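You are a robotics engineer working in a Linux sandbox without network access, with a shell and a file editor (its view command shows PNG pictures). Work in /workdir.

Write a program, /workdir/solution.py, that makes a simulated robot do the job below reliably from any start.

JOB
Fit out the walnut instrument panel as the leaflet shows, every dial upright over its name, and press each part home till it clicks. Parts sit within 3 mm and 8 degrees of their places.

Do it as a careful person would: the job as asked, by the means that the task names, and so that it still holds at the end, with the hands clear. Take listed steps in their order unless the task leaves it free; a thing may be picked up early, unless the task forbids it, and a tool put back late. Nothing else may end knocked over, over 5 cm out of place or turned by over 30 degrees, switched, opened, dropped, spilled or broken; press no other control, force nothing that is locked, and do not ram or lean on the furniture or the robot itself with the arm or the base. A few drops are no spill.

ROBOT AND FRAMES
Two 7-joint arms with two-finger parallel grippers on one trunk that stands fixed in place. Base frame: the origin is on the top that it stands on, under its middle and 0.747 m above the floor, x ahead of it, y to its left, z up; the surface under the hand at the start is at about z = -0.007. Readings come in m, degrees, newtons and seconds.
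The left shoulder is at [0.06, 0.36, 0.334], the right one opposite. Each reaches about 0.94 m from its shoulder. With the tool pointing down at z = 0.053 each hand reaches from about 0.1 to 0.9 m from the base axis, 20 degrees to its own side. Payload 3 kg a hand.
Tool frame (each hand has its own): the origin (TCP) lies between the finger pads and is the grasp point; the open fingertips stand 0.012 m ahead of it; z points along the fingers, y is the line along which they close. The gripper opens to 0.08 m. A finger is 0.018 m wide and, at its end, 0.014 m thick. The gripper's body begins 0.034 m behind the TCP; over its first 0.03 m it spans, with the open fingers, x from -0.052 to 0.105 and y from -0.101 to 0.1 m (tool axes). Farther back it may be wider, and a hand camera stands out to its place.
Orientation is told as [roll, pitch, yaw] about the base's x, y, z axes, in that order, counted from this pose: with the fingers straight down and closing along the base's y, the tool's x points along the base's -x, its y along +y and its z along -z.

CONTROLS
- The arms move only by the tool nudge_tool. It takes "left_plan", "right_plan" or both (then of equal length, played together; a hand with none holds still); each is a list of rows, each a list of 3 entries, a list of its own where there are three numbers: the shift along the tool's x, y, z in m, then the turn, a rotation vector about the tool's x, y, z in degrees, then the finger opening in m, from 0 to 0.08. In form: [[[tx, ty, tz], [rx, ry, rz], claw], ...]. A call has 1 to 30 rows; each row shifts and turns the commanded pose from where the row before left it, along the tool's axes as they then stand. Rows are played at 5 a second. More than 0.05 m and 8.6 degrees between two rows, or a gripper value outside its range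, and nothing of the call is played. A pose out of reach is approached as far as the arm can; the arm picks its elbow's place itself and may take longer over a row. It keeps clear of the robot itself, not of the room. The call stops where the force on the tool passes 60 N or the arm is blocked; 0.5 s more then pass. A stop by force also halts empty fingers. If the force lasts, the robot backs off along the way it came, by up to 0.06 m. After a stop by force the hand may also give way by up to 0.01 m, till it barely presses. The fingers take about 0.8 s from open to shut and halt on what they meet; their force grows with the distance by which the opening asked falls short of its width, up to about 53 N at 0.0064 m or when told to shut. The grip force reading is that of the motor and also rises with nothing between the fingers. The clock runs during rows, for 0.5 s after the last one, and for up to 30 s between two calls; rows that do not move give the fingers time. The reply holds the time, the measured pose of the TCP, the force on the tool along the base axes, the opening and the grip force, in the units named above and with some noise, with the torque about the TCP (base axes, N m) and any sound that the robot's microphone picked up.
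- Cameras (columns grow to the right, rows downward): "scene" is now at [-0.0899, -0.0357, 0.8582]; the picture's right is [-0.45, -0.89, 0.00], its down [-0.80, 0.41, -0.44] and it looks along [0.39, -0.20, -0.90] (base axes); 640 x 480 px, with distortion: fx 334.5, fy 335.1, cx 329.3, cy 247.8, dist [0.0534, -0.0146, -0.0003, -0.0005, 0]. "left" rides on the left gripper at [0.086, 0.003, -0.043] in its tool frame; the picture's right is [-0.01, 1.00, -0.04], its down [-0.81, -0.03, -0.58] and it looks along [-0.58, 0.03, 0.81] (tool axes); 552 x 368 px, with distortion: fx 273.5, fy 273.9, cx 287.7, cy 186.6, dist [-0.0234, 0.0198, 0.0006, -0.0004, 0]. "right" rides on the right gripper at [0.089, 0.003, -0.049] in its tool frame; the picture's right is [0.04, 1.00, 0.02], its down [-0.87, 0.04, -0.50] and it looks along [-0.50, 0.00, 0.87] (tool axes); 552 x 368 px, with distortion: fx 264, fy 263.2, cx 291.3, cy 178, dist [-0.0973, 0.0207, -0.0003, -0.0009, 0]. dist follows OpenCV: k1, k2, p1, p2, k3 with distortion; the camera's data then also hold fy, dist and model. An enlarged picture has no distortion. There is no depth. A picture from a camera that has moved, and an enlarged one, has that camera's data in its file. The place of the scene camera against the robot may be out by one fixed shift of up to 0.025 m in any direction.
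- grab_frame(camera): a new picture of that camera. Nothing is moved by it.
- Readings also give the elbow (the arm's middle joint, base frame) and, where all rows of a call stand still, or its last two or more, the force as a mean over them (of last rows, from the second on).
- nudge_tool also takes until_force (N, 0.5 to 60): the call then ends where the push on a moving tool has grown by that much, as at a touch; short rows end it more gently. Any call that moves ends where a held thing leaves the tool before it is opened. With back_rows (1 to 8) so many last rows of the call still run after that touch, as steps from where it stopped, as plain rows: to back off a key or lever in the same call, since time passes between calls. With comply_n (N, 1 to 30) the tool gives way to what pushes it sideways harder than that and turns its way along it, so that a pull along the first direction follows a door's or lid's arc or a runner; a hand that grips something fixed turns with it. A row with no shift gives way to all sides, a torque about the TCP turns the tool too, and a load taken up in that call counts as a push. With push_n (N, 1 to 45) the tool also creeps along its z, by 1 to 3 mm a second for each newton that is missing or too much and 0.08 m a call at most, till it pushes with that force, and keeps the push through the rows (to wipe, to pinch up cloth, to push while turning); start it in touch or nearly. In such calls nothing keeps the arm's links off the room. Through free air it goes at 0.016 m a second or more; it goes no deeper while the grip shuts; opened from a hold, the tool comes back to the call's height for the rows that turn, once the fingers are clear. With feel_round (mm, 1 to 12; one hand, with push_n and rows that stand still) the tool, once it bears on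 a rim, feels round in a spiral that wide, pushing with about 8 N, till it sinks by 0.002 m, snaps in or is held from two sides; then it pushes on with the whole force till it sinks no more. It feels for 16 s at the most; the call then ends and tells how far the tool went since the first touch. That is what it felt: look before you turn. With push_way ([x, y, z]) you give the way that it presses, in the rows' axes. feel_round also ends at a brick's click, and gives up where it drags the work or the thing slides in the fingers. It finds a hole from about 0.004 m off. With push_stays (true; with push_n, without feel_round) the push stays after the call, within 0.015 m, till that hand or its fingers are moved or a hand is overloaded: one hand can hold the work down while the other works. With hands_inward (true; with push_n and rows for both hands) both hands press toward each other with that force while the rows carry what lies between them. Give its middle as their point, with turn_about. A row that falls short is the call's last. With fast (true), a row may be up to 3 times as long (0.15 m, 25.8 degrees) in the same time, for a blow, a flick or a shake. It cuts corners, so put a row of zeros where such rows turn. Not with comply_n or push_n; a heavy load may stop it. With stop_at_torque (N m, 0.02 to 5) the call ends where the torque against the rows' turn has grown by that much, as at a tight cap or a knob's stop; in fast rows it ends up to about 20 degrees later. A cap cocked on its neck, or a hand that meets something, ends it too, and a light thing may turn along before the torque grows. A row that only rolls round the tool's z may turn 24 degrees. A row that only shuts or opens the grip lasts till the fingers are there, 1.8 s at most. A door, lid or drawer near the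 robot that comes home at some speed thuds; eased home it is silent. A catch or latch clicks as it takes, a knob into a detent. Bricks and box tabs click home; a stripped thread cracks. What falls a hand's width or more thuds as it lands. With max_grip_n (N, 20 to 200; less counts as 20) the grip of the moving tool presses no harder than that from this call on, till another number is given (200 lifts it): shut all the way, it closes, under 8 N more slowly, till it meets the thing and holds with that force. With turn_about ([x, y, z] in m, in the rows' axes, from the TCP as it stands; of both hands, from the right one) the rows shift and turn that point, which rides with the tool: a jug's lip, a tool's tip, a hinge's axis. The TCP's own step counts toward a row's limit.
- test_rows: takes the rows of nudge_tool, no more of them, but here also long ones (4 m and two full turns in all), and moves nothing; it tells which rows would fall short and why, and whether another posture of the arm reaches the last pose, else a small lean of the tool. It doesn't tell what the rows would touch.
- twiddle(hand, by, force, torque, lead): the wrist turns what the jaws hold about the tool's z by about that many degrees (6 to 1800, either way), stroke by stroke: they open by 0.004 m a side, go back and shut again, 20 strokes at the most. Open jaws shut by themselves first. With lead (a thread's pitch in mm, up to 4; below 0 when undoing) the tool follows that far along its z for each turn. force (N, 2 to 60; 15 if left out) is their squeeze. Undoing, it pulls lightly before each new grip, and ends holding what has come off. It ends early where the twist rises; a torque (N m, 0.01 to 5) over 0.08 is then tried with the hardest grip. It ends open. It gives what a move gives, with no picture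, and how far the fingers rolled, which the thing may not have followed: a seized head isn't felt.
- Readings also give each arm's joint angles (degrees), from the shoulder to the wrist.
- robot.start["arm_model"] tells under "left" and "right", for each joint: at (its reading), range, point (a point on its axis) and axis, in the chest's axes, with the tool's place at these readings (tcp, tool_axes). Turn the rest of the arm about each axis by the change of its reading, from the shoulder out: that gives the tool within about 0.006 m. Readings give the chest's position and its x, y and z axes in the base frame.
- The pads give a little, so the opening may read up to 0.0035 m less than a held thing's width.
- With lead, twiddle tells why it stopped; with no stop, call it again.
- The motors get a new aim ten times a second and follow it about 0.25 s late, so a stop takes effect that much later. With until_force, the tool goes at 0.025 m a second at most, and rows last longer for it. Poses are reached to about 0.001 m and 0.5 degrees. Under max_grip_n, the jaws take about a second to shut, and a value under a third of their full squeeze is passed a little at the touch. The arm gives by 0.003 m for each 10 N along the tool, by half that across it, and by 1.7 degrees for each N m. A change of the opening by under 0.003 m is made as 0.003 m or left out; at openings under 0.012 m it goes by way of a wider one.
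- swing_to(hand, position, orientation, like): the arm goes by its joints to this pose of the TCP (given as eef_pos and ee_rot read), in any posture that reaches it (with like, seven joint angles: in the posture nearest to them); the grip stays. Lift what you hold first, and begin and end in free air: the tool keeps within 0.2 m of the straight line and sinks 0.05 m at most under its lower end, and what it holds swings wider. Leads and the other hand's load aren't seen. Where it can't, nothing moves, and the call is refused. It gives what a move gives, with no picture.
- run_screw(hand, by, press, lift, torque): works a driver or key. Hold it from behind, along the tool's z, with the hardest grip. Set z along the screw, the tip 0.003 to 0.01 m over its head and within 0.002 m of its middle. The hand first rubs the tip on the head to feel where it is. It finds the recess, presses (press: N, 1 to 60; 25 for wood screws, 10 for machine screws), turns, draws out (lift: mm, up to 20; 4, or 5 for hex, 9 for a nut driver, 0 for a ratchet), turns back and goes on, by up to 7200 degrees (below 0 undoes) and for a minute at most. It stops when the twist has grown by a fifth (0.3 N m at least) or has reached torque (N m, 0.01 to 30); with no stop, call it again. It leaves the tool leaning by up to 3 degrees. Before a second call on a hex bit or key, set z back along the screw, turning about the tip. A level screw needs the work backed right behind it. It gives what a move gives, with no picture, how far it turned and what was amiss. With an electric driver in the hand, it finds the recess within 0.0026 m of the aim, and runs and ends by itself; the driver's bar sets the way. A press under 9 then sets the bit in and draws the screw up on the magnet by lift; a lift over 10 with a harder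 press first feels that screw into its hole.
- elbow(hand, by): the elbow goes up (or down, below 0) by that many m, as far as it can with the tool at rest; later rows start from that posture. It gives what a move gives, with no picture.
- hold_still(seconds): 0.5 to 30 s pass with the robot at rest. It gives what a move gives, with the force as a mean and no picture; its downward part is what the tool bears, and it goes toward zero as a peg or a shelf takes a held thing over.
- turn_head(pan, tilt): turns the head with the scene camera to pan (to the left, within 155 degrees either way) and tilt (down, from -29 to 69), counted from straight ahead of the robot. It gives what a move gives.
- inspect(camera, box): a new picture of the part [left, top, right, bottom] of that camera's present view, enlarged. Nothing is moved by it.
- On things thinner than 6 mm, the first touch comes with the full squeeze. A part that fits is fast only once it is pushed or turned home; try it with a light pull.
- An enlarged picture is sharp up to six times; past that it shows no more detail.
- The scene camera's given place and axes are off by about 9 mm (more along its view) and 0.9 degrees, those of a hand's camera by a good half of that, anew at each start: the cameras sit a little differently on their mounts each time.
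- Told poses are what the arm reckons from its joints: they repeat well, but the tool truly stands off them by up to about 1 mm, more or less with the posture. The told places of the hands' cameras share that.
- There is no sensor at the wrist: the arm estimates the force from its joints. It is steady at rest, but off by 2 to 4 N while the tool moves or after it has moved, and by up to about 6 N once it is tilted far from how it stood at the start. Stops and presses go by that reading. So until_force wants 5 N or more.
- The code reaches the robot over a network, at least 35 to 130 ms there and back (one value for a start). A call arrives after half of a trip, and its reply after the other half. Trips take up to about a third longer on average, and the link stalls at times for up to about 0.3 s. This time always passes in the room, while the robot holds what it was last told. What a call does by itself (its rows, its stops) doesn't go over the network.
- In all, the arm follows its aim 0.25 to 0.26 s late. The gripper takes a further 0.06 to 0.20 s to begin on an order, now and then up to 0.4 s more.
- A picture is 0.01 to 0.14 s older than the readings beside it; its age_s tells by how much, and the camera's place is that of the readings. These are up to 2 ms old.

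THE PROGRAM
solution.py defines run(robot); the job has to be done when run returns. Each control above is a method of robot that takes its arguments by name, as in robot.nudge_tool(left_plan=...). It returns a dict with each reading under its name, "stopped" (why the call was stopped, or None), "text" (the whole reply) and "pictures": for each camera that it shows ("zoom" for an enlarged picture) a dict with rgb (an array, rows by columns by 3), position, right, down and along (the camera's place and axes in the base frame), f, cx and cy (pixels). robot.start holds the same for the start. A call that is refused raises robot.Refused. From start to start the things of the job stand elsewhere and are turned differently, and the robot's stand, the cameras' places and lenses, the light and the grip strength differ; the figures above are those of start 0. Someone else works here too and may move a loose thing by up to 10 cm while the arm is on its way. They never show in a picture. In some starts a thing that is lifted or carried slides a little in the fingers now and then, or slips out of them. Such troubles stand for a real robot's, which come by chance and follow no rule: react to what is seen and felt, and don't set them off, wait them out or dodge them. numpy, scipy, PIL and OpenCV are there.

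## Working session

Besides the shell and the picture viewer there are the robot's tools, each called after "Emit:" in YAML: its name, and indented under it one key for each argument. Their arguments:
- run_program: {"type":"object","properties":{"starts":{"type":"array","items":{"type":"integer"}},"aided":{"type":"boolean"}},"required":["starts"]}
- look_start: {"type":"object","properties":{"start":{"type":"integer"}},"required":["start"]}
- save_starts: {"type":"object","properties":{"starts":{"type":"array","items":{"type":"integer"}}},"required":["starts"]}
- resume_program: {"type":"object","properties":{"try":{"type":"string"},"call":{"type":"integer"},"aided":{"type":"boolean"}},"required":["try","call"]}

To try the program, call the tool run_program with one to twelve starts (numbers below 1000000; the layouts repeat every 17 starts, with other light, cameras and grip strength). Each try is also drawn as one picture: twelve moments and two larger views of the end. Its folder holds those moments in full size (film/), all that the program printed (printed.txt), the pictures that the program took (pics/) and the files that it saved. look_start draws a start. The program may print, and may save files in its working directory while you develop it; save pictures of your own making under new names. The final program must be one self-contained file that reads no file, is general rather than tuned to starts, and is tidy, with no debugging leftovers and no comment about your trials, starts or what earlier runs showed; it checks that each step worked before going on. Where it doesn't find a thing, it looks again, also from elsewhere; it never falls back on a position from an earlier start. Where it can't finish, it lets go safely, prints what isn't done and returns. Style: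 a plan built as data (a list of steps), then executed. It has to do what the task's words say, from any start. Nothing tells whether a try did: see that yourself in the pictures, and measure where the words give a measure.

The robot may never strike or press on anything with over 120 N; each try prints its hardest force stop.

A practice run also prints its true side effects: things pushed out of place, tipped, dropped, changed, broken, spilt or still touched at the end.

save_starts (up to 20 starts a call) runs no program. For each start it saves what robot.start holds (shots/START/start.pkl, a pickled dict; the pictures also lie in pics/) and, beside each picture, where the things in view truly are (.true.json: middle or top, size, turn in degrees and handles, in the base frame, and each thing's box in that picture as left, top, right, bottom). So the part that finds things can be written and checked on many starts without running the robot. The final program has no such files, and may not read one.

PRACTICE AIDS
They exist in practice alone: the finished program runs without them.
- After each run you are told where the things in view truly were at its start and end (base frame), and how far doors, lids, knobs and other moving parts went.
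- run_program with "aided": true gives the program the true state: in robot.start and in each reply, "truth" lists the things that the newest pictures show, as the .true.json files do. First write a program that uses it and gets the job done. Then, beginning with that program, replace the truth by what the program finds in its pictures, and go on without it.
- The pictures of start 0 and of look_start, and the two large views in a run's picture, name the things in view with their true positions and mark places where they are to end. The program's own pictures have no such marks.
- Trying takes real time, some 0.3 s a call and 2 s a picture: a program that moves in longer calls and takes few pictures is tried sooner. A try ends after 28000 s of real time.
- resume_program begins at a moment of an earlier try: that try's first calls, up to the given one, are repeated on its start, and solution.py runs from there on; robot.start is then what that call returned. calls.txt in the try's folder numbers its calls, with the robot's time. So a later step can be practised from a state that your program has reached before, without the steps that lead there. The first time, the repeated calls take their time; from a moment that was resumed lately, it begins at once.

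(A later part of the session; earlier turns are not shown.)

```bash
cd /workdir && cat > dev/rec.sh <<'E'
#!/bin/bash
# recovery view of a run
python3 dev/sum.py "$@" | grep -v "DROPPED at\|thud" | sed -E 's/ [tcs]\.[0-9]{2}//g; s/the (left|right) hand was the held thing left the tool/DROP/; s/   note: / /; s/ yaw [-0-9.]+\/[-0-9]+//; s/ SNAP@.\([^)]*\)/ SNAP/' | cut -c1-150 | uniq
E
chmod +x dev/rec.sh; dev/rec.sh 40 | wc -l; dev/rec.sh 40 | head -90
```

```text
430
# runs/040_start29
cal {'left': 173, 'right': 147} [327.3 11.7 71.0] -87.62 1.0689
   !! no hand can bring the fuel gauge to its seat
oil -76 L c0.6 g0/0 SNAP
   !! no hand can bring the clock to its seat
water 76 L c0.2 g0/0
   !! DROP
 examine water gauge [509 412 21] 0 -> FOUND 0 0.63/0 0.63/0 0.22/80 TRUE water gauge d[-1 -1 22] tilt 0 looked, missing []
water 76 L c0.4 g90/0 SNAP
volts 152 L c1.7 g-30/0 SNAP
fuel -152 R c8.9 g15/35
   !! DROP
 examine fuel gauge [317 297 18] 0 -> FOUND 0 0.65/180 0.57/0 0.57/0 0.35/84 TRUE fuel gauge d[-1 -0 21] tilt 0 looked, missing []
   !! no hand can bring the fuel gauge to its seat
clock 0 R c8.7 g-150/-8
   !! DROP
 examine clock [278 435 24] 180 -> no 0.45/86 0.24/87 0.21/93 0.20/180 TRUE dash clock d[1 -2 42] tilt 83 looked, missing ['clock']
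 examine clock [288 441 25] 86 -> no 0.44/86 0.32/89 0.25/88 0.20/82 TRUE dash clock d[-9 -8 41] tilt 83
 examine clock [270 435 25] 86 -> FOUND 83 0.64/83 0.25/94 0.21/85 0.20/180 TRUE dash clock d[9 -2 41] tilt 83 looked, missing []
   !! no hand can bring the clock to its seat
fuel -152 R c6.4 g-135/2 SNAP
clock 0 R RELAY c14.3 g180/62
 tilt 83 -> 0, lean -21 -> 62 to [510 -480 55] [-0.1 1.5 0][0 0 0] [0.1 -0.4 1.7][0 0 0] !s1.8
 examine clock [510 -480 27] 0 -> FOUND 180 0.78/0 0.78/0 0.67/180 0.21/81 TRUE dash clock d[-0 -0 29] tilt 0
clock 0 R RELAY c25.5 g-45/34/180
 tilt 180 -> 86, lean -34 -> 60 to [510 -450 27]
   !! the fingers did not close on the clock
 examine clock [511 -480 27] 0 -> FOUND 180 0.79/0 0.79/0 0.68/180 0.20/86 TRUE dash clock d[0 1 29] tilt 0 looked, missing []
clock 0 R RELAY c25.2 g-0/-62/180
 tilt 180 -> 96, lean 62 -> -22 to [510 -450 26]
   !! the fingers did not close on the clock
 examine clock [511 -479 27] 0 -> FOUND 180 0.78/0 0.78/0 0.69/180 0.24/96 TRUE dash clock d[0 0 29] tilt 0 looked, missing []
clock 0 R RELAY c26.0 g-45/14/180
 tilt 180 -> 106, lean -14 -> 60 to [510 -509 25]
   !! the fingers did not close on the clock
 examine clock [511 -480 27] 0 -> FOUND 180 0.78/0 0.78/0 0.68/180 0.22/86 TRUE dash clock d[0 1 29] tilt 0 looked, missing []
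clock 0 R RELAY c26.1 g180/-62/180
 tilt 180 -> 106, lean 62 -> -12 to [535 -494 25]
   !! the fingers did not close on the clock
 examine clock [511 -479 27] 0 -> FOUND 180 0.78/0 0.78/0 0.70/180 0.21/91 TRUE dash clock d[0 0 29] tilt 0 looked, missing []
clock 0 R RELAY c26.8 g-180/-46/-180
 tilt 180 -> 106, lean 46 -> -28 to [510 -451 25]
   !! the fingers did not close on the clock
 examine clock [511 -480 27] 0 -> FOUND 180 0.78/0 0.78/0 0.69/180 0.24/96 TRUE dash clock d[-0 1 29] tilt 0 looked, missing []
clock 0 R RELAY c25.5 g-45/34/180
 tilt 180 -> 86, lean -34 -> 60 to [510 -450 27] [-1.4 1.5 0][0 0 0]
   !! the fingers did not close on the clock
   *back_off 987.5 r n33 [609.8 -556.7 535.0] [-27 22 0] e[-30.3 -143.0 59.6] F[-1 -0 -0] w80.0/0   {'right hand out of reach, approached as far as th
 examine clock [510 -480 27] 0 -> FOUND 180 0.78/0 0.78/0 0.68/180 0.22/93 TRUE dash clock d[-0 1 29] tilt 0 looked, missing []
clock 0 R RELAY c26.0 g-45/14/180
 tilt 180 -> 106, lean -14 -> 60 to [510 -509 25]
   !! the fingers did not close on the clock
   *back_off 1045.3 r n33 [610.1 -558.0 533.8] [-28 22 -0] e[-29.2 -144.4 58.4] F[-1 0 -0] w80.0/0   {'right hand out of reach, approached as far as t
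 examine clock [510 -479 27] 0 -> FOUND 180 0.76/0 0.76/0 0.69/180 0.22/87 TRUE dash clock d[-0 0 29] tilt 0 looked, missing []
clock 0 R RELAY c26.1 g-180/-62/-180
 tilt 180 -> 106, lean 62 -> -12 to [535 -494 25]
   !! the fingers did not close on the clock
   !! the clock could not be brought into its seat
 examine clock [510 -479 27] 0 -> FOUND 180 0.78/0 0.78/0 0.69/180 0.21/85 TRUE dash clock d[-0 0 29] tilt 0 looked, missing []
clock 0 R RELAY c26.8 g180/-46/180
 tilt 180 -> 106, lean 46 -> -28 to [510 -451 25]
   !! the fingers did not close on the clock
 examine clock [511 -479 27] 0 -> FOUND 180 0.75/0 0.75/0 0.69/180 0.23/87 TRUE dash clock d[0 0 29] tilt 0 looked, missing []
clock 0 R RELAY c25.2 g-0/-62/180
 tilt 180 -> 96, lean 62 -> -22 to [510 -450 26]
   !! the fingers did not close on the clock
 examine clock [511 -480 27] 0 -> FOUND 180 0.78/0 0.78/0 0.66/180 0.25/90 TRUE dash clock d[0 1 29] tilt 0 looked, missing []
clock 0 R RELAY c25.5 g-45/34/180
 tilt 180 -> 86, lean -34 -> 60 to [510 -450 27] [-1.4 1.0 0][0 0 0]
   !! the fingers did not close on the clock
 examine clock [511 -479 27] 0 -> FOUND 180 0.78/0 0.78/0 0.68/180 0.20/80 TRUE dash clock d[-0 0 29] tilt 0 looked, missing []
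clock 0 R RELAY c26.0 g-45/14/180
 tilt 180 -> 106, lean -14 -> 60 to [510 -509 25]
   !! the fingers did not close on the clock
 examine clock [511 -479 27] 0 -> FOUND 180 0.79/0 0.79/0 0.69/180 0.24/96 TRUE dash clock d[-0 0 29] tilt 0 looked, missing []
clock 0 R RELAY c26.1 g-180/-62/-180
 tilt 180 -> 106, lean 62 -> -12 to [535 -494 25]
   !! the fingers did not close on the clock
 examine clock [511 -479 27] 0 -> FOUND 180 0.78/0 0.78/0 0.69/180 0.24/98 TRUE dash clock d[0 0 29] tilt 0 looked, missing []
clock 0 R RELAY c26.8 g-180/-46/-180
 tilt 180 -> 106, lean 46 -> -28 to [510 -451 25]
   !! the fingers did not close on the clock
   *back_off 1440.2 r n33 [610.3 -555.8 535.8] [-28 22 -0] e[-30.2 -142.1 60.4] F[-0 -1 -0] w80.0/0   {'right hand out of reach, approached as far as 
 examine clock [511 -479 27] 0 -> FOUND 180 0.78/0 0.78/0 0.69/180 0.21/82 TRUE dash clock d[-0 0 29] tilt 0 looked, missing []
clock 0 R RELAY c25.5 g-45/34/180
 tilt 180 -> 86, lean -34 -> 60 to [510 -450 27]
   !! the fingers did not close on the clock
 examine clock [511 -478 27] 0 -> FOUND 180 0.78/0 0.78/0 0.68/180 0.21/82 TRUE dash clock d[-0 -1 29] tilt 0 looked, missing []
clock 0 R RELAY c26.0 g-45/14/180
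 tilt 180 -> 106, lean -14 -> 60 to [510 -509 25]
```

```bash
cd /workdir && ls -la --time-style=full-iso runs/040_start29 | head; du -sh runs/040_start29; dev/rec.sh 40 | awk '/^green jewel -190|no hand can bring the green/{f=1} f' | grep -v "out of reach\|cannot reach that" | sed -E 's/ TRUE [a-z ]+d\[/ T[/; s/ looked, missing.*//' | awk '{k=$0; gsub(/[0-9.]+/,"",k); if (c[k]++<3) print}' | head -100
```

```text
total 673240
drwxr-xr-x  4 agent agent      4096 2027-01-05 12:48:13.106536418 +0000 .
drwxr-xr-x 66 agent agent      4096 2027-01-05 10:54:46.990249348 +0000 ..
-rw-r--r--  1 agent agent     78526 1970-01-01 00:00:00.000000000 +0000 calls.txt
-rw-r--r--  1 agent agent 372022761 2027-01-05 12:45:13.722528852 +0000 examined.pkl
drwxr-xr-x  2 agent agent      4096 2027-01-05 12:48:12.810536406 +0000 film
-rw-r--r--  1 agent agent   1434644 1970-01-01 00:00:00.000000000 +0000 film.png
-rw-r--r--  1 agent agent    274611 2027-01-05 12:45:43.030530088 +0000 log.txt
-rw-r--r--  1 agent agent 281372858 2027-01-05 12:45:29.686529525 +0000 measures.pkl
drwxr-xr-x  2 agent agent     94208 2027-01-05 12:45:29.611219832 +0000 pics
985M	runs/040_start29
green jewel -190 R c4.3 g0/40 [-0.5 -0.1 1.9][0 -0.4 0] SNAP
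   !! no hand can bring the red jewel to its seat
blue jewel -38 R c4.0 g0/35 SNAP
   !! no hand can bring the yellow jewel to its seat
   !! no hand can bring the orange jewel to its seat
   !! no hand can bring the green jewel to its seat
red jewel -114 R c6.1 g0/45 [-1.1 0 2.0][0 -1.6 0] SNAP
yellow jewel 38 L c6.2 g0/40 [-0.4 0.3 1.6][0 0 0] SNAP
orange jewel 114 L c7.4 g0/30
   !! DROP
 examine clock [290 -322 55] 86 -> no 0.22/91 0.15/87 0.15/85 0.14/86 T[-24 48 -35] tilt 80
 examine clock [292 -393 55] 86 -> no 0.14/92 0.14/85 0.13/81 0.10/86 T[-51 -17 -14] tilt 0
 examine clock [290 -347 55] 86 -> no 0.15/97 0.12/84 0.11/79 0.11/90 T[-49 -63 -14] tilt 0
 examine clock [253 -310 55] 86 -> no 0.18/90 0.17/88 0.15/84 0.14/86 T[13 36 -35] tilt 80
 examine orange jewel [272 -266 23] 0 -> FOUND 80 0.80/80 0.39/79 0.35/78 0.34/76 T[-6 -8 -3] tilt 80
   !! no hand can bring the orange jewel to its seat
green jewel 190 L c6.9 g0/40 [-0.3 0.2 2.5][0 0 0] SNAP
   !! no hand can bring the orange jewel to its seat
black rocker -114 R c1.6 g90/16 !c11.1
   *check_hold 1992.5 r n2 [265.8 130.5 85.4] [2 16 0]  F[1 1 2] w24.0/43 {'push_n': 8.0, 'feel_round': 2, 'push_way': [-0.27395921869243245, 0.0, 0.9
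red rocker -57 R c0.4 g90/0
   !! DROP
 examine clock [292 -390 55] 86 -> no 0.24/96 0.18/85 0.15/84 0.13/86 T[73 94 -24] tilt 0
 examine clock [573 -178 25] 86 -> no 0.28/94 0.28/85 0.22/88 0.22/88 T[-54 6 6] tilt 0
 examine clock [291 -344 55] 86 -> no 0.15/87 0.12/86 0.10/86 0.10/180 T[-25 70 -35] tilt 80
 examine clock [254 -305 55] 86 -> no 0.17/85 0.16/88 0.16/87 0.14/83 T[12 31 -35] tilt 80
 examine red rocker [519 -172 14] 0 -> FOUND 0 0.74/0 0.74/0 0.38/180 0.35/83 T[-0 0 17] tilt 0
 examine black rocker [365 -297 14] 0 -> FOUND 0 0.76/0 0.76/0 0.58/180 0.41/87 T[-0 1 17] tilt 0
   !! no hand can bring the red rocker to its seat
black rocker 57 R RELAY c5.2 g0/-22 [-1.3 0.2 0][0 0 -0.8] [-1.3 0.2 0][0 0 -0.8] !s5.9
black rocker 57 R c0.4 g90/0 [1.5 1.4 0][0 0 -1.5] [1.5 1.4 0][0 0 -1.5]
   *take 2271.7 r n7 [509.7 -480.3 68.0] [2 0 -0] e[-0.3 -0.3 5.2] F[1 -0 1] w35.5/0  stopped in row 7 (right hand): the force on the tool passed its 
   !! the right hand was stopped in row 7 (right hand): the force on the tool passed its limit at 60 N (the readings are from after the stop)
 examine clock [507 -520 27] 0 -> FOUND 180 0.78/0 0.78/0 0.68/180 0.30/89 T[-0 -0 29] tilt 0
 examine black rocker [511 -480 14] 0 -> no 0.53/0 0.53/0 0.32/180 0.28/84 T[1 1 17] tilt 0
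 examine black rocker [379 -303 13] 83 -> no 0.70/0 0.46/180 0.40/84 0.35/81 T[-14 7 18] tilt 0
 examine black rocker [511 -479 14] 0 -> FOUND 0 0.58/0 0.58/0 0.29/180 0.25/85 T[1 0 17] tilt 0
black rocker 57 R c3.8 g0/8 [-2.2 -1.0 0][0 0 -1.6]
   !! the black rocker is not where it was
 examine black rocker [511 -479 14] 0 -> FOUND 0 0.58/0 0.58/0 0.32/180 0.27/86 T[1 0 17] tilt 0
black rocker 57 R c3.8 g0/8 [-2.4 -0.8 0][0 0 -1.7]
   !! the black rocker is not where it was
 examine black rocker [512 -479 14] 0 -> FOUND 0 0.58/0 0.58/0 0.33/180 0.28/84 T[0 0 17] tilt 0
black rocker 57 R c3.8 g0/8 [0.7 -0.7 0][0 0 2.6]
   !! the black rocker is not where it was
black rocker 57 R c3.8 g0/8 [-2.4 -0.9 0][0 0 -2.1]
   !! the black rocker could not be brought into its seat
black rocker 114 R c2.3 g0/8
   !! the black rocker could not be brought into its seat
   !! no hand can bring the red rocker to its seat
black rocker 57 R c3.8 g0/8
black rocker 57 R c3.8 g0/8 [0.9 -0.7 0][0 0 3.6]
   !! the black rocker could not be brought into its seat
black rocker 114 R c2.3 g0/8
black rocker 114 R c2.3 g0/8 [0.5 -0.7 0][0 0 2.7]
red rocker -57 L c8.5 g0/34 SNAP
black rocker 57 R c3.6 g0/6 [-2.3 0.7 0][0 0 0.9]
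black rocker 57 R c3.6 g0/6 [2.0 0.5 0][0 0 -0.4]
black rocker 57 R c3.6 g0/6 [1.9 0.6 0][0 0 -0.6]
black rocker 57 R c3.6 g0/6 [-2.7 1.4 0][0 0 -2.8]
black rocker 114 R c2.1 g0/6 [1.7 0.9 0][0 0 0.5]
black rocker 114 R c2.1 g0/6 [2.0 0.7 0][0 0 -0.1]
black rocker 114 R c2.1 g0/6 [1.4 1.4 0][0 0 0.8]
black rocker 114 R c2.1 g0/6 [1.7 1.3 0][0 0 0.4]
black rocker 114 R c2.1 g0/6 [-3.2 0.2 0][0 0 0.9]
black rocker 57 R c3.6 g0/6 [-2.9 0.5 0][0 0 0.9]
black rocker 57 R c3.6 g0/6 [-2.8 1.3 0][0 0 -3.1]
 examine black rocker [511 -480 14] 0 -> no 0.52/0 0.52/0 0.37/180 0.29/87 T[1 1 17] tilt 0
 examine black rocker [379 -302 13] 83 -> no 0.75/0 0.45/180 0.39/84 0.35/85 T[-14 6 18] tilt 0
ferrule 0 L c1.3 g0/16
   !! DROP
 examine choke ferrule [356 376 52] 180 -> no 0.23/180 0.17/70 0.16/67 0.15/70 T[36 34 4] tilt 0
 examine choke ferrule [273 -45 82] 77 -> no 0.28/79 0.26/79 0.19/73 0.17/79 T[47 16 4] tilt 0
 examine choke ferrule [331 238 82] 77 -> no 0.46/78 0.33/78 0.30/77 0.29/81 T[-21 -24 4] tilt 0
 examine black rocker [308 60 89] 83 -> no 0.25/180 0.25/83 0.24/83 0.23/81 T[9 -8 -3] tilt 0
 examine black rocker [279 -43 89] 83 -> no 0.29/83 0.20/87 0.19/87 0.17/79 T[41 14 -3] tilt 0
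 examine choke ferrule [274 -109 82] 77 -> no 0.21/79 0.21/79 0.20/78 0.17/180 T[46 80 4] tilt 0
 examine black rocker [306 51 89] 83 -> no 0.26/86 0.25/86 0.22/82 0.21/82 T[11 1 -3] tilt 0
 examine black rocker [301 209 89] 83 -> no 0.27/90 0.26/85 0.25/85 0.24/90 T[9 5 -3] tilt 0
 examine black rocker [273 -104 88] 180 -> no 0.25/84 0.21/87 0.19/180 0.18/82 T[47 75 -2] tilt 0
 examine black rocker [317 -185 89] 83 -> no 0.26/93 0.22/81 0.21/84 0.21/77 T[10 -6 -3] tilt 0
 examine choke ferrule [327 243 84] 180 -> no 0.35/76 0.30/74 0.30/180 0.27/180 T[-17 -29 2] tilt 0
 examine choke ferrule [350 386 52] 180 -> no 0.17/180 0.17/69 0.17/67 0.17/70 T[42 24 4] tilt 0
 examine choke ferrule [350 247 82] 77 -> no 0.35/77 0.32/180 0.31/81 0.28/77 T[-40 -33 4] tilt 0
 examine choke ferrule [264 203 84] 180 -> no 0.23/180 0.21/74 0.21/78 0.20/180 T[46 11 2] tilt 0
 examine black rocker [319 226 89] 83 -> no 0.34/85 0.29/83 0.27/89 0.26/81 T[-9 -12 -3] tilt 0
 examine black rocker [343 247 89] 83 -> no 0.23/86 0.21/85 0.19/80 0.18/85 T[-33 -33 -3] tilt 0
 examine black rocker [323 246 89] 83 -> no 0.29/180 0.21/8 0.20/84 0.16/84 T[-13 -32 -3] tilt 0
 examine choke ferrule [540 -28 6] 77 -> no 0.36/74 0.33/78 0.32/78 0.30/180 T[-161 -39 76] tilt 0
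 examine black rocker [377 16 88] 180 -> no 0.17/79 0.14/83 0.13/77 0.13/78 T[-60 36 -2] tilt 0
 examine black rocker [559 -167 12] 180 -> no 0.33/0 0.32/0 0.31/84 0.29/80 T[-176 19 70] tilt 0
 examine choke ferrule [241 -362 39] 180 -> no 0.14/78 0.13/75 0.11/74 0.11/180 T[25 88 -19] tilt 80
 examine choke ferrule [242 -317 39] 180 -> no 0.16/78 0.12/72 0.12/76 0.11/180 T[24 43 -19] tilt 80
 examine choke ferrule [242 -408 39] 180 -> no 0.13/74 0.11/78 0.11/180 0.11/72 T[24 134 -19] tilt 80
 examine choke ferrule [283 -362 39] 180 -> no 0.15/75 0.10/180 0.10/79 0.10/79 T[-17 88 -19] tilt 80
 examine choke ferrule [509 -482 6] 77 -> no 0.27/76 0.23/77 0.21/78 0.20/78 T[3 3 25] tilt 0
 examine choke ferrule [384 -299 9] 180 -> no 0.25/0 0.22/79 0.21/77 0.21/77 T[-19 3 22] tilt 0
   !! the choke ferrule cannot be found
pull 0 L c0.6 g0/0 [1.3 0.1 0][0 0 0] [1.3 0.1 0][0 0 0]
 examine choke ferrule [392 410 52] 180 -> no 0.44/180 0.44/180 0.37/0 0.25/76 T[-0 1 4] tilt 0
```

```bash
cd /workdir && wc -l dev/src/*.py && cat dev/build.sh && df -h . | tail -1
```

```text
    84 dev/src/00_head.py
   152 dev/src/05_shapes.py
   159 dev/src/10_view.py
    77 dev/src/15_limb.py
   146 dev/src/20_arms.py
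   113 dev/src/30_panel.py
   103 dev/src/32_fit.py
   220 dev/src/33_search.py
    58 dev/src/35_stereo.py
   133 dev/src/40_room.py
   279 dev/src/50_plan.py
   257 dev/src/60_place.py
   278 dev/src/70_job.py
    47 dev/src/90_run.py
  2106 total
#!/bin/bash
cd /workdir; cat dev/src/*.py "$@" > solution.py; python3 -m py_compile solution.py && rm -rf __pycache__
/dev/vda        252G  5.6G   76G   7% /
```

```bash
cd /workdir && cat dev/src/60_place.py
```

```text
# ---------------------------------------------------------------- the workplace

SCAN = [(360, -70, 42), (260, -70, 42), (260, -10, 34), (360, -10, 34),      # u and v of the camera, the hand's pitch
        (360, 70, 18), (260, 70, 18), (260, 150, 10), (360, 150, 10)]
LAID_OUT = {"left": [FUEL, OIL, CLOCK, WATER, VOLTS, FERRULE, PULL], "right": [*JEWELS, *ROCKERS, KNOB, KNOB]}


def round_about(points, margin):
    """The corners of a box round the points."""
    return np.array(list(itertools.product(*zip(points.min(0) - margin, points.max(0) + margin))))


class Workplace:
    """Knows what stands where, finds it out with the hands' cameras and moves the hands clear of it."""

    def __init__(self, arms):
        self.arms = arms
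        self.panel = None
        self.fixtures = shoulder_bodies(arms.limb.values())
        self.loose, self.blocks, self.fitted = [], {}, {}
        self.room = Room(TALLEST + 0.03, self.fixtures)
        self.working = None         # the hand that is not parked
        self.first_views = []       # the bench before anything was moved
        self.leads = []             # spots near which missing parts may be, the likeliest first

    def bodies(self, but=None):
        parts = (*self.loose, *self.blocks.values(), *self.fitted.values())
        return self.fixtures + [part.body(self.panel.scale) for part in parts if part is not but]

    def supports(self):
        """What a part may come to rest on: colours and corners, from the lowest to the highest."""
        panel = self.panel
        blocks = [(WOOD, block.body(panel.scale)) for block in self.blocks.values()]
        return [(MAT, panel.at(*corners(3000, 2 * WALL / panel.scale / MM, -PANEL_HEIGHT).T)), *blocks,
                (WALNUT, panel.at(*corners(*PANEL_SIZE, 0).T))]

    def room_without(self, part=None):
        return Room(self.panel.table, self.bodies(part))

    def make_way_for(self, name):
        if self.working not in (None, name):
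            self.park(self.working)

    def travel(self, name, goal, load=(), settle=2):
        """Brings a hand to a pose from above. Beside tall things, the elbow is set right before it comes down."""
        def arrives(pose):
            there = arms.move(name, *hand.route(self.room, arms.aim[name], pose), step=0.025 if load else 0.045, settle=settle)
            if arms.reading["stopped"]:
                raise Trouble(f"the {name} hand was {arms.reading['stopped']}")
            there = there or np.linalg.norm(arms.pose(name)[0] - pose[0]) < 3 * MM
            arms.raise_elbow(name, 0.1 if there and not tight else 0.025)
            return there

        arms = self.arms
        self.make_way_for(name)
        self.working = name
        hand = Hand(arms, name, max(arms.opening[name], arms.width(name)), load)
        lift = hand.lift(self.room, goal)
        tight = lift > min(self.room.lift(moved(hand.points, goal)), 0.1)
        stops = [raised(goal, lift), goal] if tight and apart(arms.aim[name][0], goal[0]) > 0.01 else [goal]
        for stop in stops:
            if not (arrives(stop) or arrives(stop)):
                raise Trouble(f"the {name} hand cannot reach that far")

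    def park(self, name, settle=0):
        """Takes a hand out of the way, high over its own side of the bench."""
        arms, rest = self.arms, (np.array([0.31, 0.43 * SIDE[name], 0.7]), tool_axes(0, 18))
        for _ in range(4):
            try:
                self.travel(name, rest, settle=settle)
                self.working = None
                return
            except Trouble:
                if arms.pose(name)[0][2] > TALLEST + 0.08:
                    arms.swing(name, rest)
                else:
                    arms.work_free(name)
        raise Trouble(f"the {name} arm is caught")

    def face(self, name, target, distance, yaw, pitch):
        """Brings a camera to bear on the target, as near to this yaw and pitch as is easy; tells whether it could."""
        arms = self.arms
        hand, options = Hand(arms, name, OPEN), []
        for turn, tilt in itertools.product(range(-180, 180, 15), (-10, 0, 10, 20)):
            wanted = arms.sighting(name, target, distance, tool_axes(yaw + turn, pitch + tilt))
            pose = hand.limb.drawn_in(wanted, 0.66)
            shortfall = np.linalg.norm(pose[0] - wanted[0])
            options.append((abs(turn) / 30 + abs(tilt) / 10 + shortfall / 0.05 + 2 * hand.strain(self.room, pose), pose))
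        options = sorted(options, key=lambda option: option[0])[:24]
        cost, pose = min(options, key=lambda option: option[0] + hand.lift(self.room, option[1]) / 0.08)
        if np.isinf(cost):
            return False
        arms.opening[name] = OPEN
        try:
            self.travel(name, pose)
        except Trouble:
            return False
        return True

    def overlook(self):
        """Finds the panel roughly, from the places where the hands wait."""
        spots = []
        for name in sorted(HANDS, key=lambda name: SIDE[name] * self.arms.pose(name)[0][1]):
            self.park(name, settle=2)
            spots.append(spot_panel(self.arms.picture(name)))
        _, self.panel = max(spots, key=lambda spot: spot[0])

    def scan_side(self, name):
        """Plain and enlarged pictures of the bench on this hand's side of the panel."""
        panel, side = self.panel, -SIDE[name]
        for u, v, pitch in SCAN:
            if self.face(name, panel.at(side * u, v) * [1, 1, 0] + 0.54 * UP, 0, panel.yaw + 90, pitch):
                region = corners(350, 300, -40, 1.5 * v + 10) + [side * 325, 0, 0]
                yield self.arms.picture(name), self.arms.enlarged(name, panel.at(*region.T))

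    def sight_panel(self, name, stations):
        """Pictures of the panel's holes from stations given as (turn from the arm's direction, pitch, distance)."""
        panel, shoulder = self.panel, self.arms.limb[name].shoulder
        u = min((-100, 0, 100), key=lambda u: abs(apart(panel.at(u, 0), shoulder) - 0.45))
        target = panel.at(u, -15)
        for turn, pitch, distance in stations:
            if self.face(name, target, distance, bearing(target - shoulder) - SIDE[name] * turn, pitch):
                yield self.arms.enlarged(name, panel.at(*(corners(120 + 310 * distance, 400 * distance + 30, 0, -15) + [u, 0, 0]).T))
                if distance < 0.3:
                    yield self.arms.picture(name)

    def calibrate(self, views, doubts):
        for doubt in doubts:
            self.panel, counts = adjust(self.panel, self.arms.mount, views, doubt)
        return min(counts.values())

    def survey(self):
        """Measures the panel and the cameras' mounts, and finds the parts and whatever else stands about."""
        self.overlook()
        wide, near, holes = [], [], []
        for name in HANDS:
            for plain, enlarged in self.scan_side(name):
                wide.append(plain)
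                near.append(enlarged)
            holes += self.sight_panel(name, [(-60, 22, 0.44), (-10, 10, 0.42), (50, 22, 0.44)])
        self.calibrate(holes, (0.02, 0.012))
        self.calibrate(holes + near + wide, (0.006, 0.002))
        points = standing_points(wide, self.panel.table)
        self.furnish(points, wide)
        local = self.panel.local(points)
        for name in HANDS[::-1]:
            holes += self.sight_panel(name, [(70, 8, 0.17), (0, 35, 0.19), (-60, 8, 0.17)])
        if self.calibrate(holes + near + wide, (0.004, 0.0015)) < 25:
            raise Trouble("too few of the panel's holes were seen")
        for name, kinds in LAID_OUT.items():
            self.take_stock(kinds, [view for view in near if view.hand == name],
                            sorted((-130 * SIDE[name], -540 * SIDE[name])), (-250, 420))
        self.leads = self.quarters(self.panel.origin)
        for kind in self.missing():
            self.search(kind)
        self.furnish(self.panel.at(*local.T), wide)
        self.first_views = holes + near + wide

    def furnish(self, points, views):
        panel = self.panel
        self.fixtures = shoulder_bodies(self.arms.limb.values()) + panel_bodies(panel) + leaflet_bodies(points, views, panel)
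        self.fixtures += clutter_bodies(points, self.bodies())
        self.room = self.room_without()

    def take_stock(self, kinds, views, u_range, v_range):
        if views:
            parts = find_parts(kinds, views, self.panel, u_range, v_range, self.loose)
            self.loose += parts
            self.blocks.update(find_blocks(parts, views, self.panel))

    def missing(self):
        kinds = [kind for kinds in LAID_OUT.values() for kind in kinds]
        for part in (*self.loose, *self.fitted.values()):
            kinds.remove(part.kind)
        return kinds

    def quarters(self, spot):
        """Spots that cover the whole bench, the nearest first."""
        return sorted((self.panel.at(u, v) for u in (-340, 0, 340) for v in (-100, 230)), key=lambda other: apart(other, spot))

    def note_fitted(self, part, seat):
        self.loose.remove(part)
        self.fitted[part.kind, seat] = Part(part.kind, seat_pose(part.kind, seat, self.panel))
        self.room = self.room_without()

    def lose(self, part, spot):
        """Gives a part up as missing, last seen at this spot."""
        self.loose.remove(part)
        self.leads = [spot, *self.quarters(spot)]

    def check_on(self, part):
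        """Sees how a part has come to rest that was set down on edge."""
        self.room = self.room_without()
        self.lose(part, part.middle)
        self.examine(part)

    def search(self, kind):
        """Follows the leads till no part of this kind is missing."""
        while self.leads and kind in self.missing():
            self.look_round(self.leads.pop(0))

    def handiest(self, spot, reach):
        return min(HANDS, key=lambda name: abs(apart(spot, self.arms.limb[name].shoulder) - reach) - 0.03 * (name == self.working))

    def taken(self, spot):
        return any(apart(spot, part.middle) < (part.kind.radius + 2) * MM for part in (*self.loose, *self.fitted.values()))

    def look_round(self, spot):
        """Checks the parts that stand round a spot, and finds any missing ones that have come to rest there."""
        arms, panel, name = self.arms, self.panel, self.handiest(spot, 0.35)
        u, v, _ = panel.local(spot)
        views = [arms.enlarged(name, panel.at(*(corners(300, 300, -40) + [u + du, v + dv, 0]).T))
                 for du, dv, _ in corners(110, 110, 0)
                 if self.face(name, panel.at(u + du, v + dv) * [1, 1, 0] + 0.54 * UP, 0, panel.yaw + 90, 22)]
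        if not views:
            return
        near = [part for part in self.loose if part.upright and apart(part.middle, spot) < 0.12 and not panel.covers(part.middle)]
        self.loose = [part for part in self.loose if part not in near]
        seen = find_parts(self.missing(), views, panel, (u - 220, u + 220), (v - 220, v + 220), self.loose)
        self.loose += [old for old in near if any(new.kind is old.kind and apart(old.middle, new.middle) < 4 * MM for new in seen)]
        for kind in self.missing():
            looked_at = []
            for guess in itertools.chain([part for part in seen + near if part.kind is kind], self.suspects(kind, views, spot)):
                if not self.taken(guess.middle) and all(apart(guess.middle, other) > 0.018 for other in looked_at):
                    looked_at.append(guess.middle)
                    if self.examine(guess) or len(looked_at) == 4:
                        break
        self.blocks.update(find_blocks([part for part in self.loose if apart(part.middle, spot) < 0.15], views, panel))
        self.room = self.room_without()

    def suspects(self, kind, views, spot):
        """How a missing part may be resting in these views; what looked the same at first is less likely to be it."""
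        panel, ranked = self.panel, []
        for score, part in strays(kind, views, panel, spot, 220, self.supports()):
            if score > 0.35 and self.room.depths(part.middle[None])[0] < 0.05:
                ranked.append((score * (1 - 0.5 * sameness(part, panel.scale, views, self.first_views or views)), part))
        yield from (part for score, part in sorted(ranked, key=lambda stray: -stray[0]) if score > 0.28)

    def examine(self, guess):
        """Looks from several sides at a supposed part and notes how it truly rests; tells whether it is there."""
        arms, panel, kind, spot = self.arms, self.panel, guess.kind, guess.middle
        name = self.handiest(spot, 0.5)
        views = [arms.enlarged(name, round_about(spot[None], kind.length / 2 * MM + 0.02))
                 for turn, pitch in ((-60, -8), (0, 22), (0, 48), (60, -8))
                 if self.face(name, spot, 0.22, bearing(spot - arms.limb[name].shoulder) + turn, pitch)]
        if len(views) < 2:
            return False
        guesses = [stray for stray in strays(kind, views, panel, spot, 80, self.supports()) if apart(stray[1].middle, spot) < 0.025]
        results = [(score, *examined(part, panel.scale, views)) for score, part in [(0.55, guess), *guesses[:9]]]
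        score, part, share = max(results, key=lambda result: result[0] + result[2])
        if share < 0.42 or score + share < 1.08 or self.taken(part.middle):
            return False
        self.loose.append(part)
        self.room = self.room_without()
        return True
```

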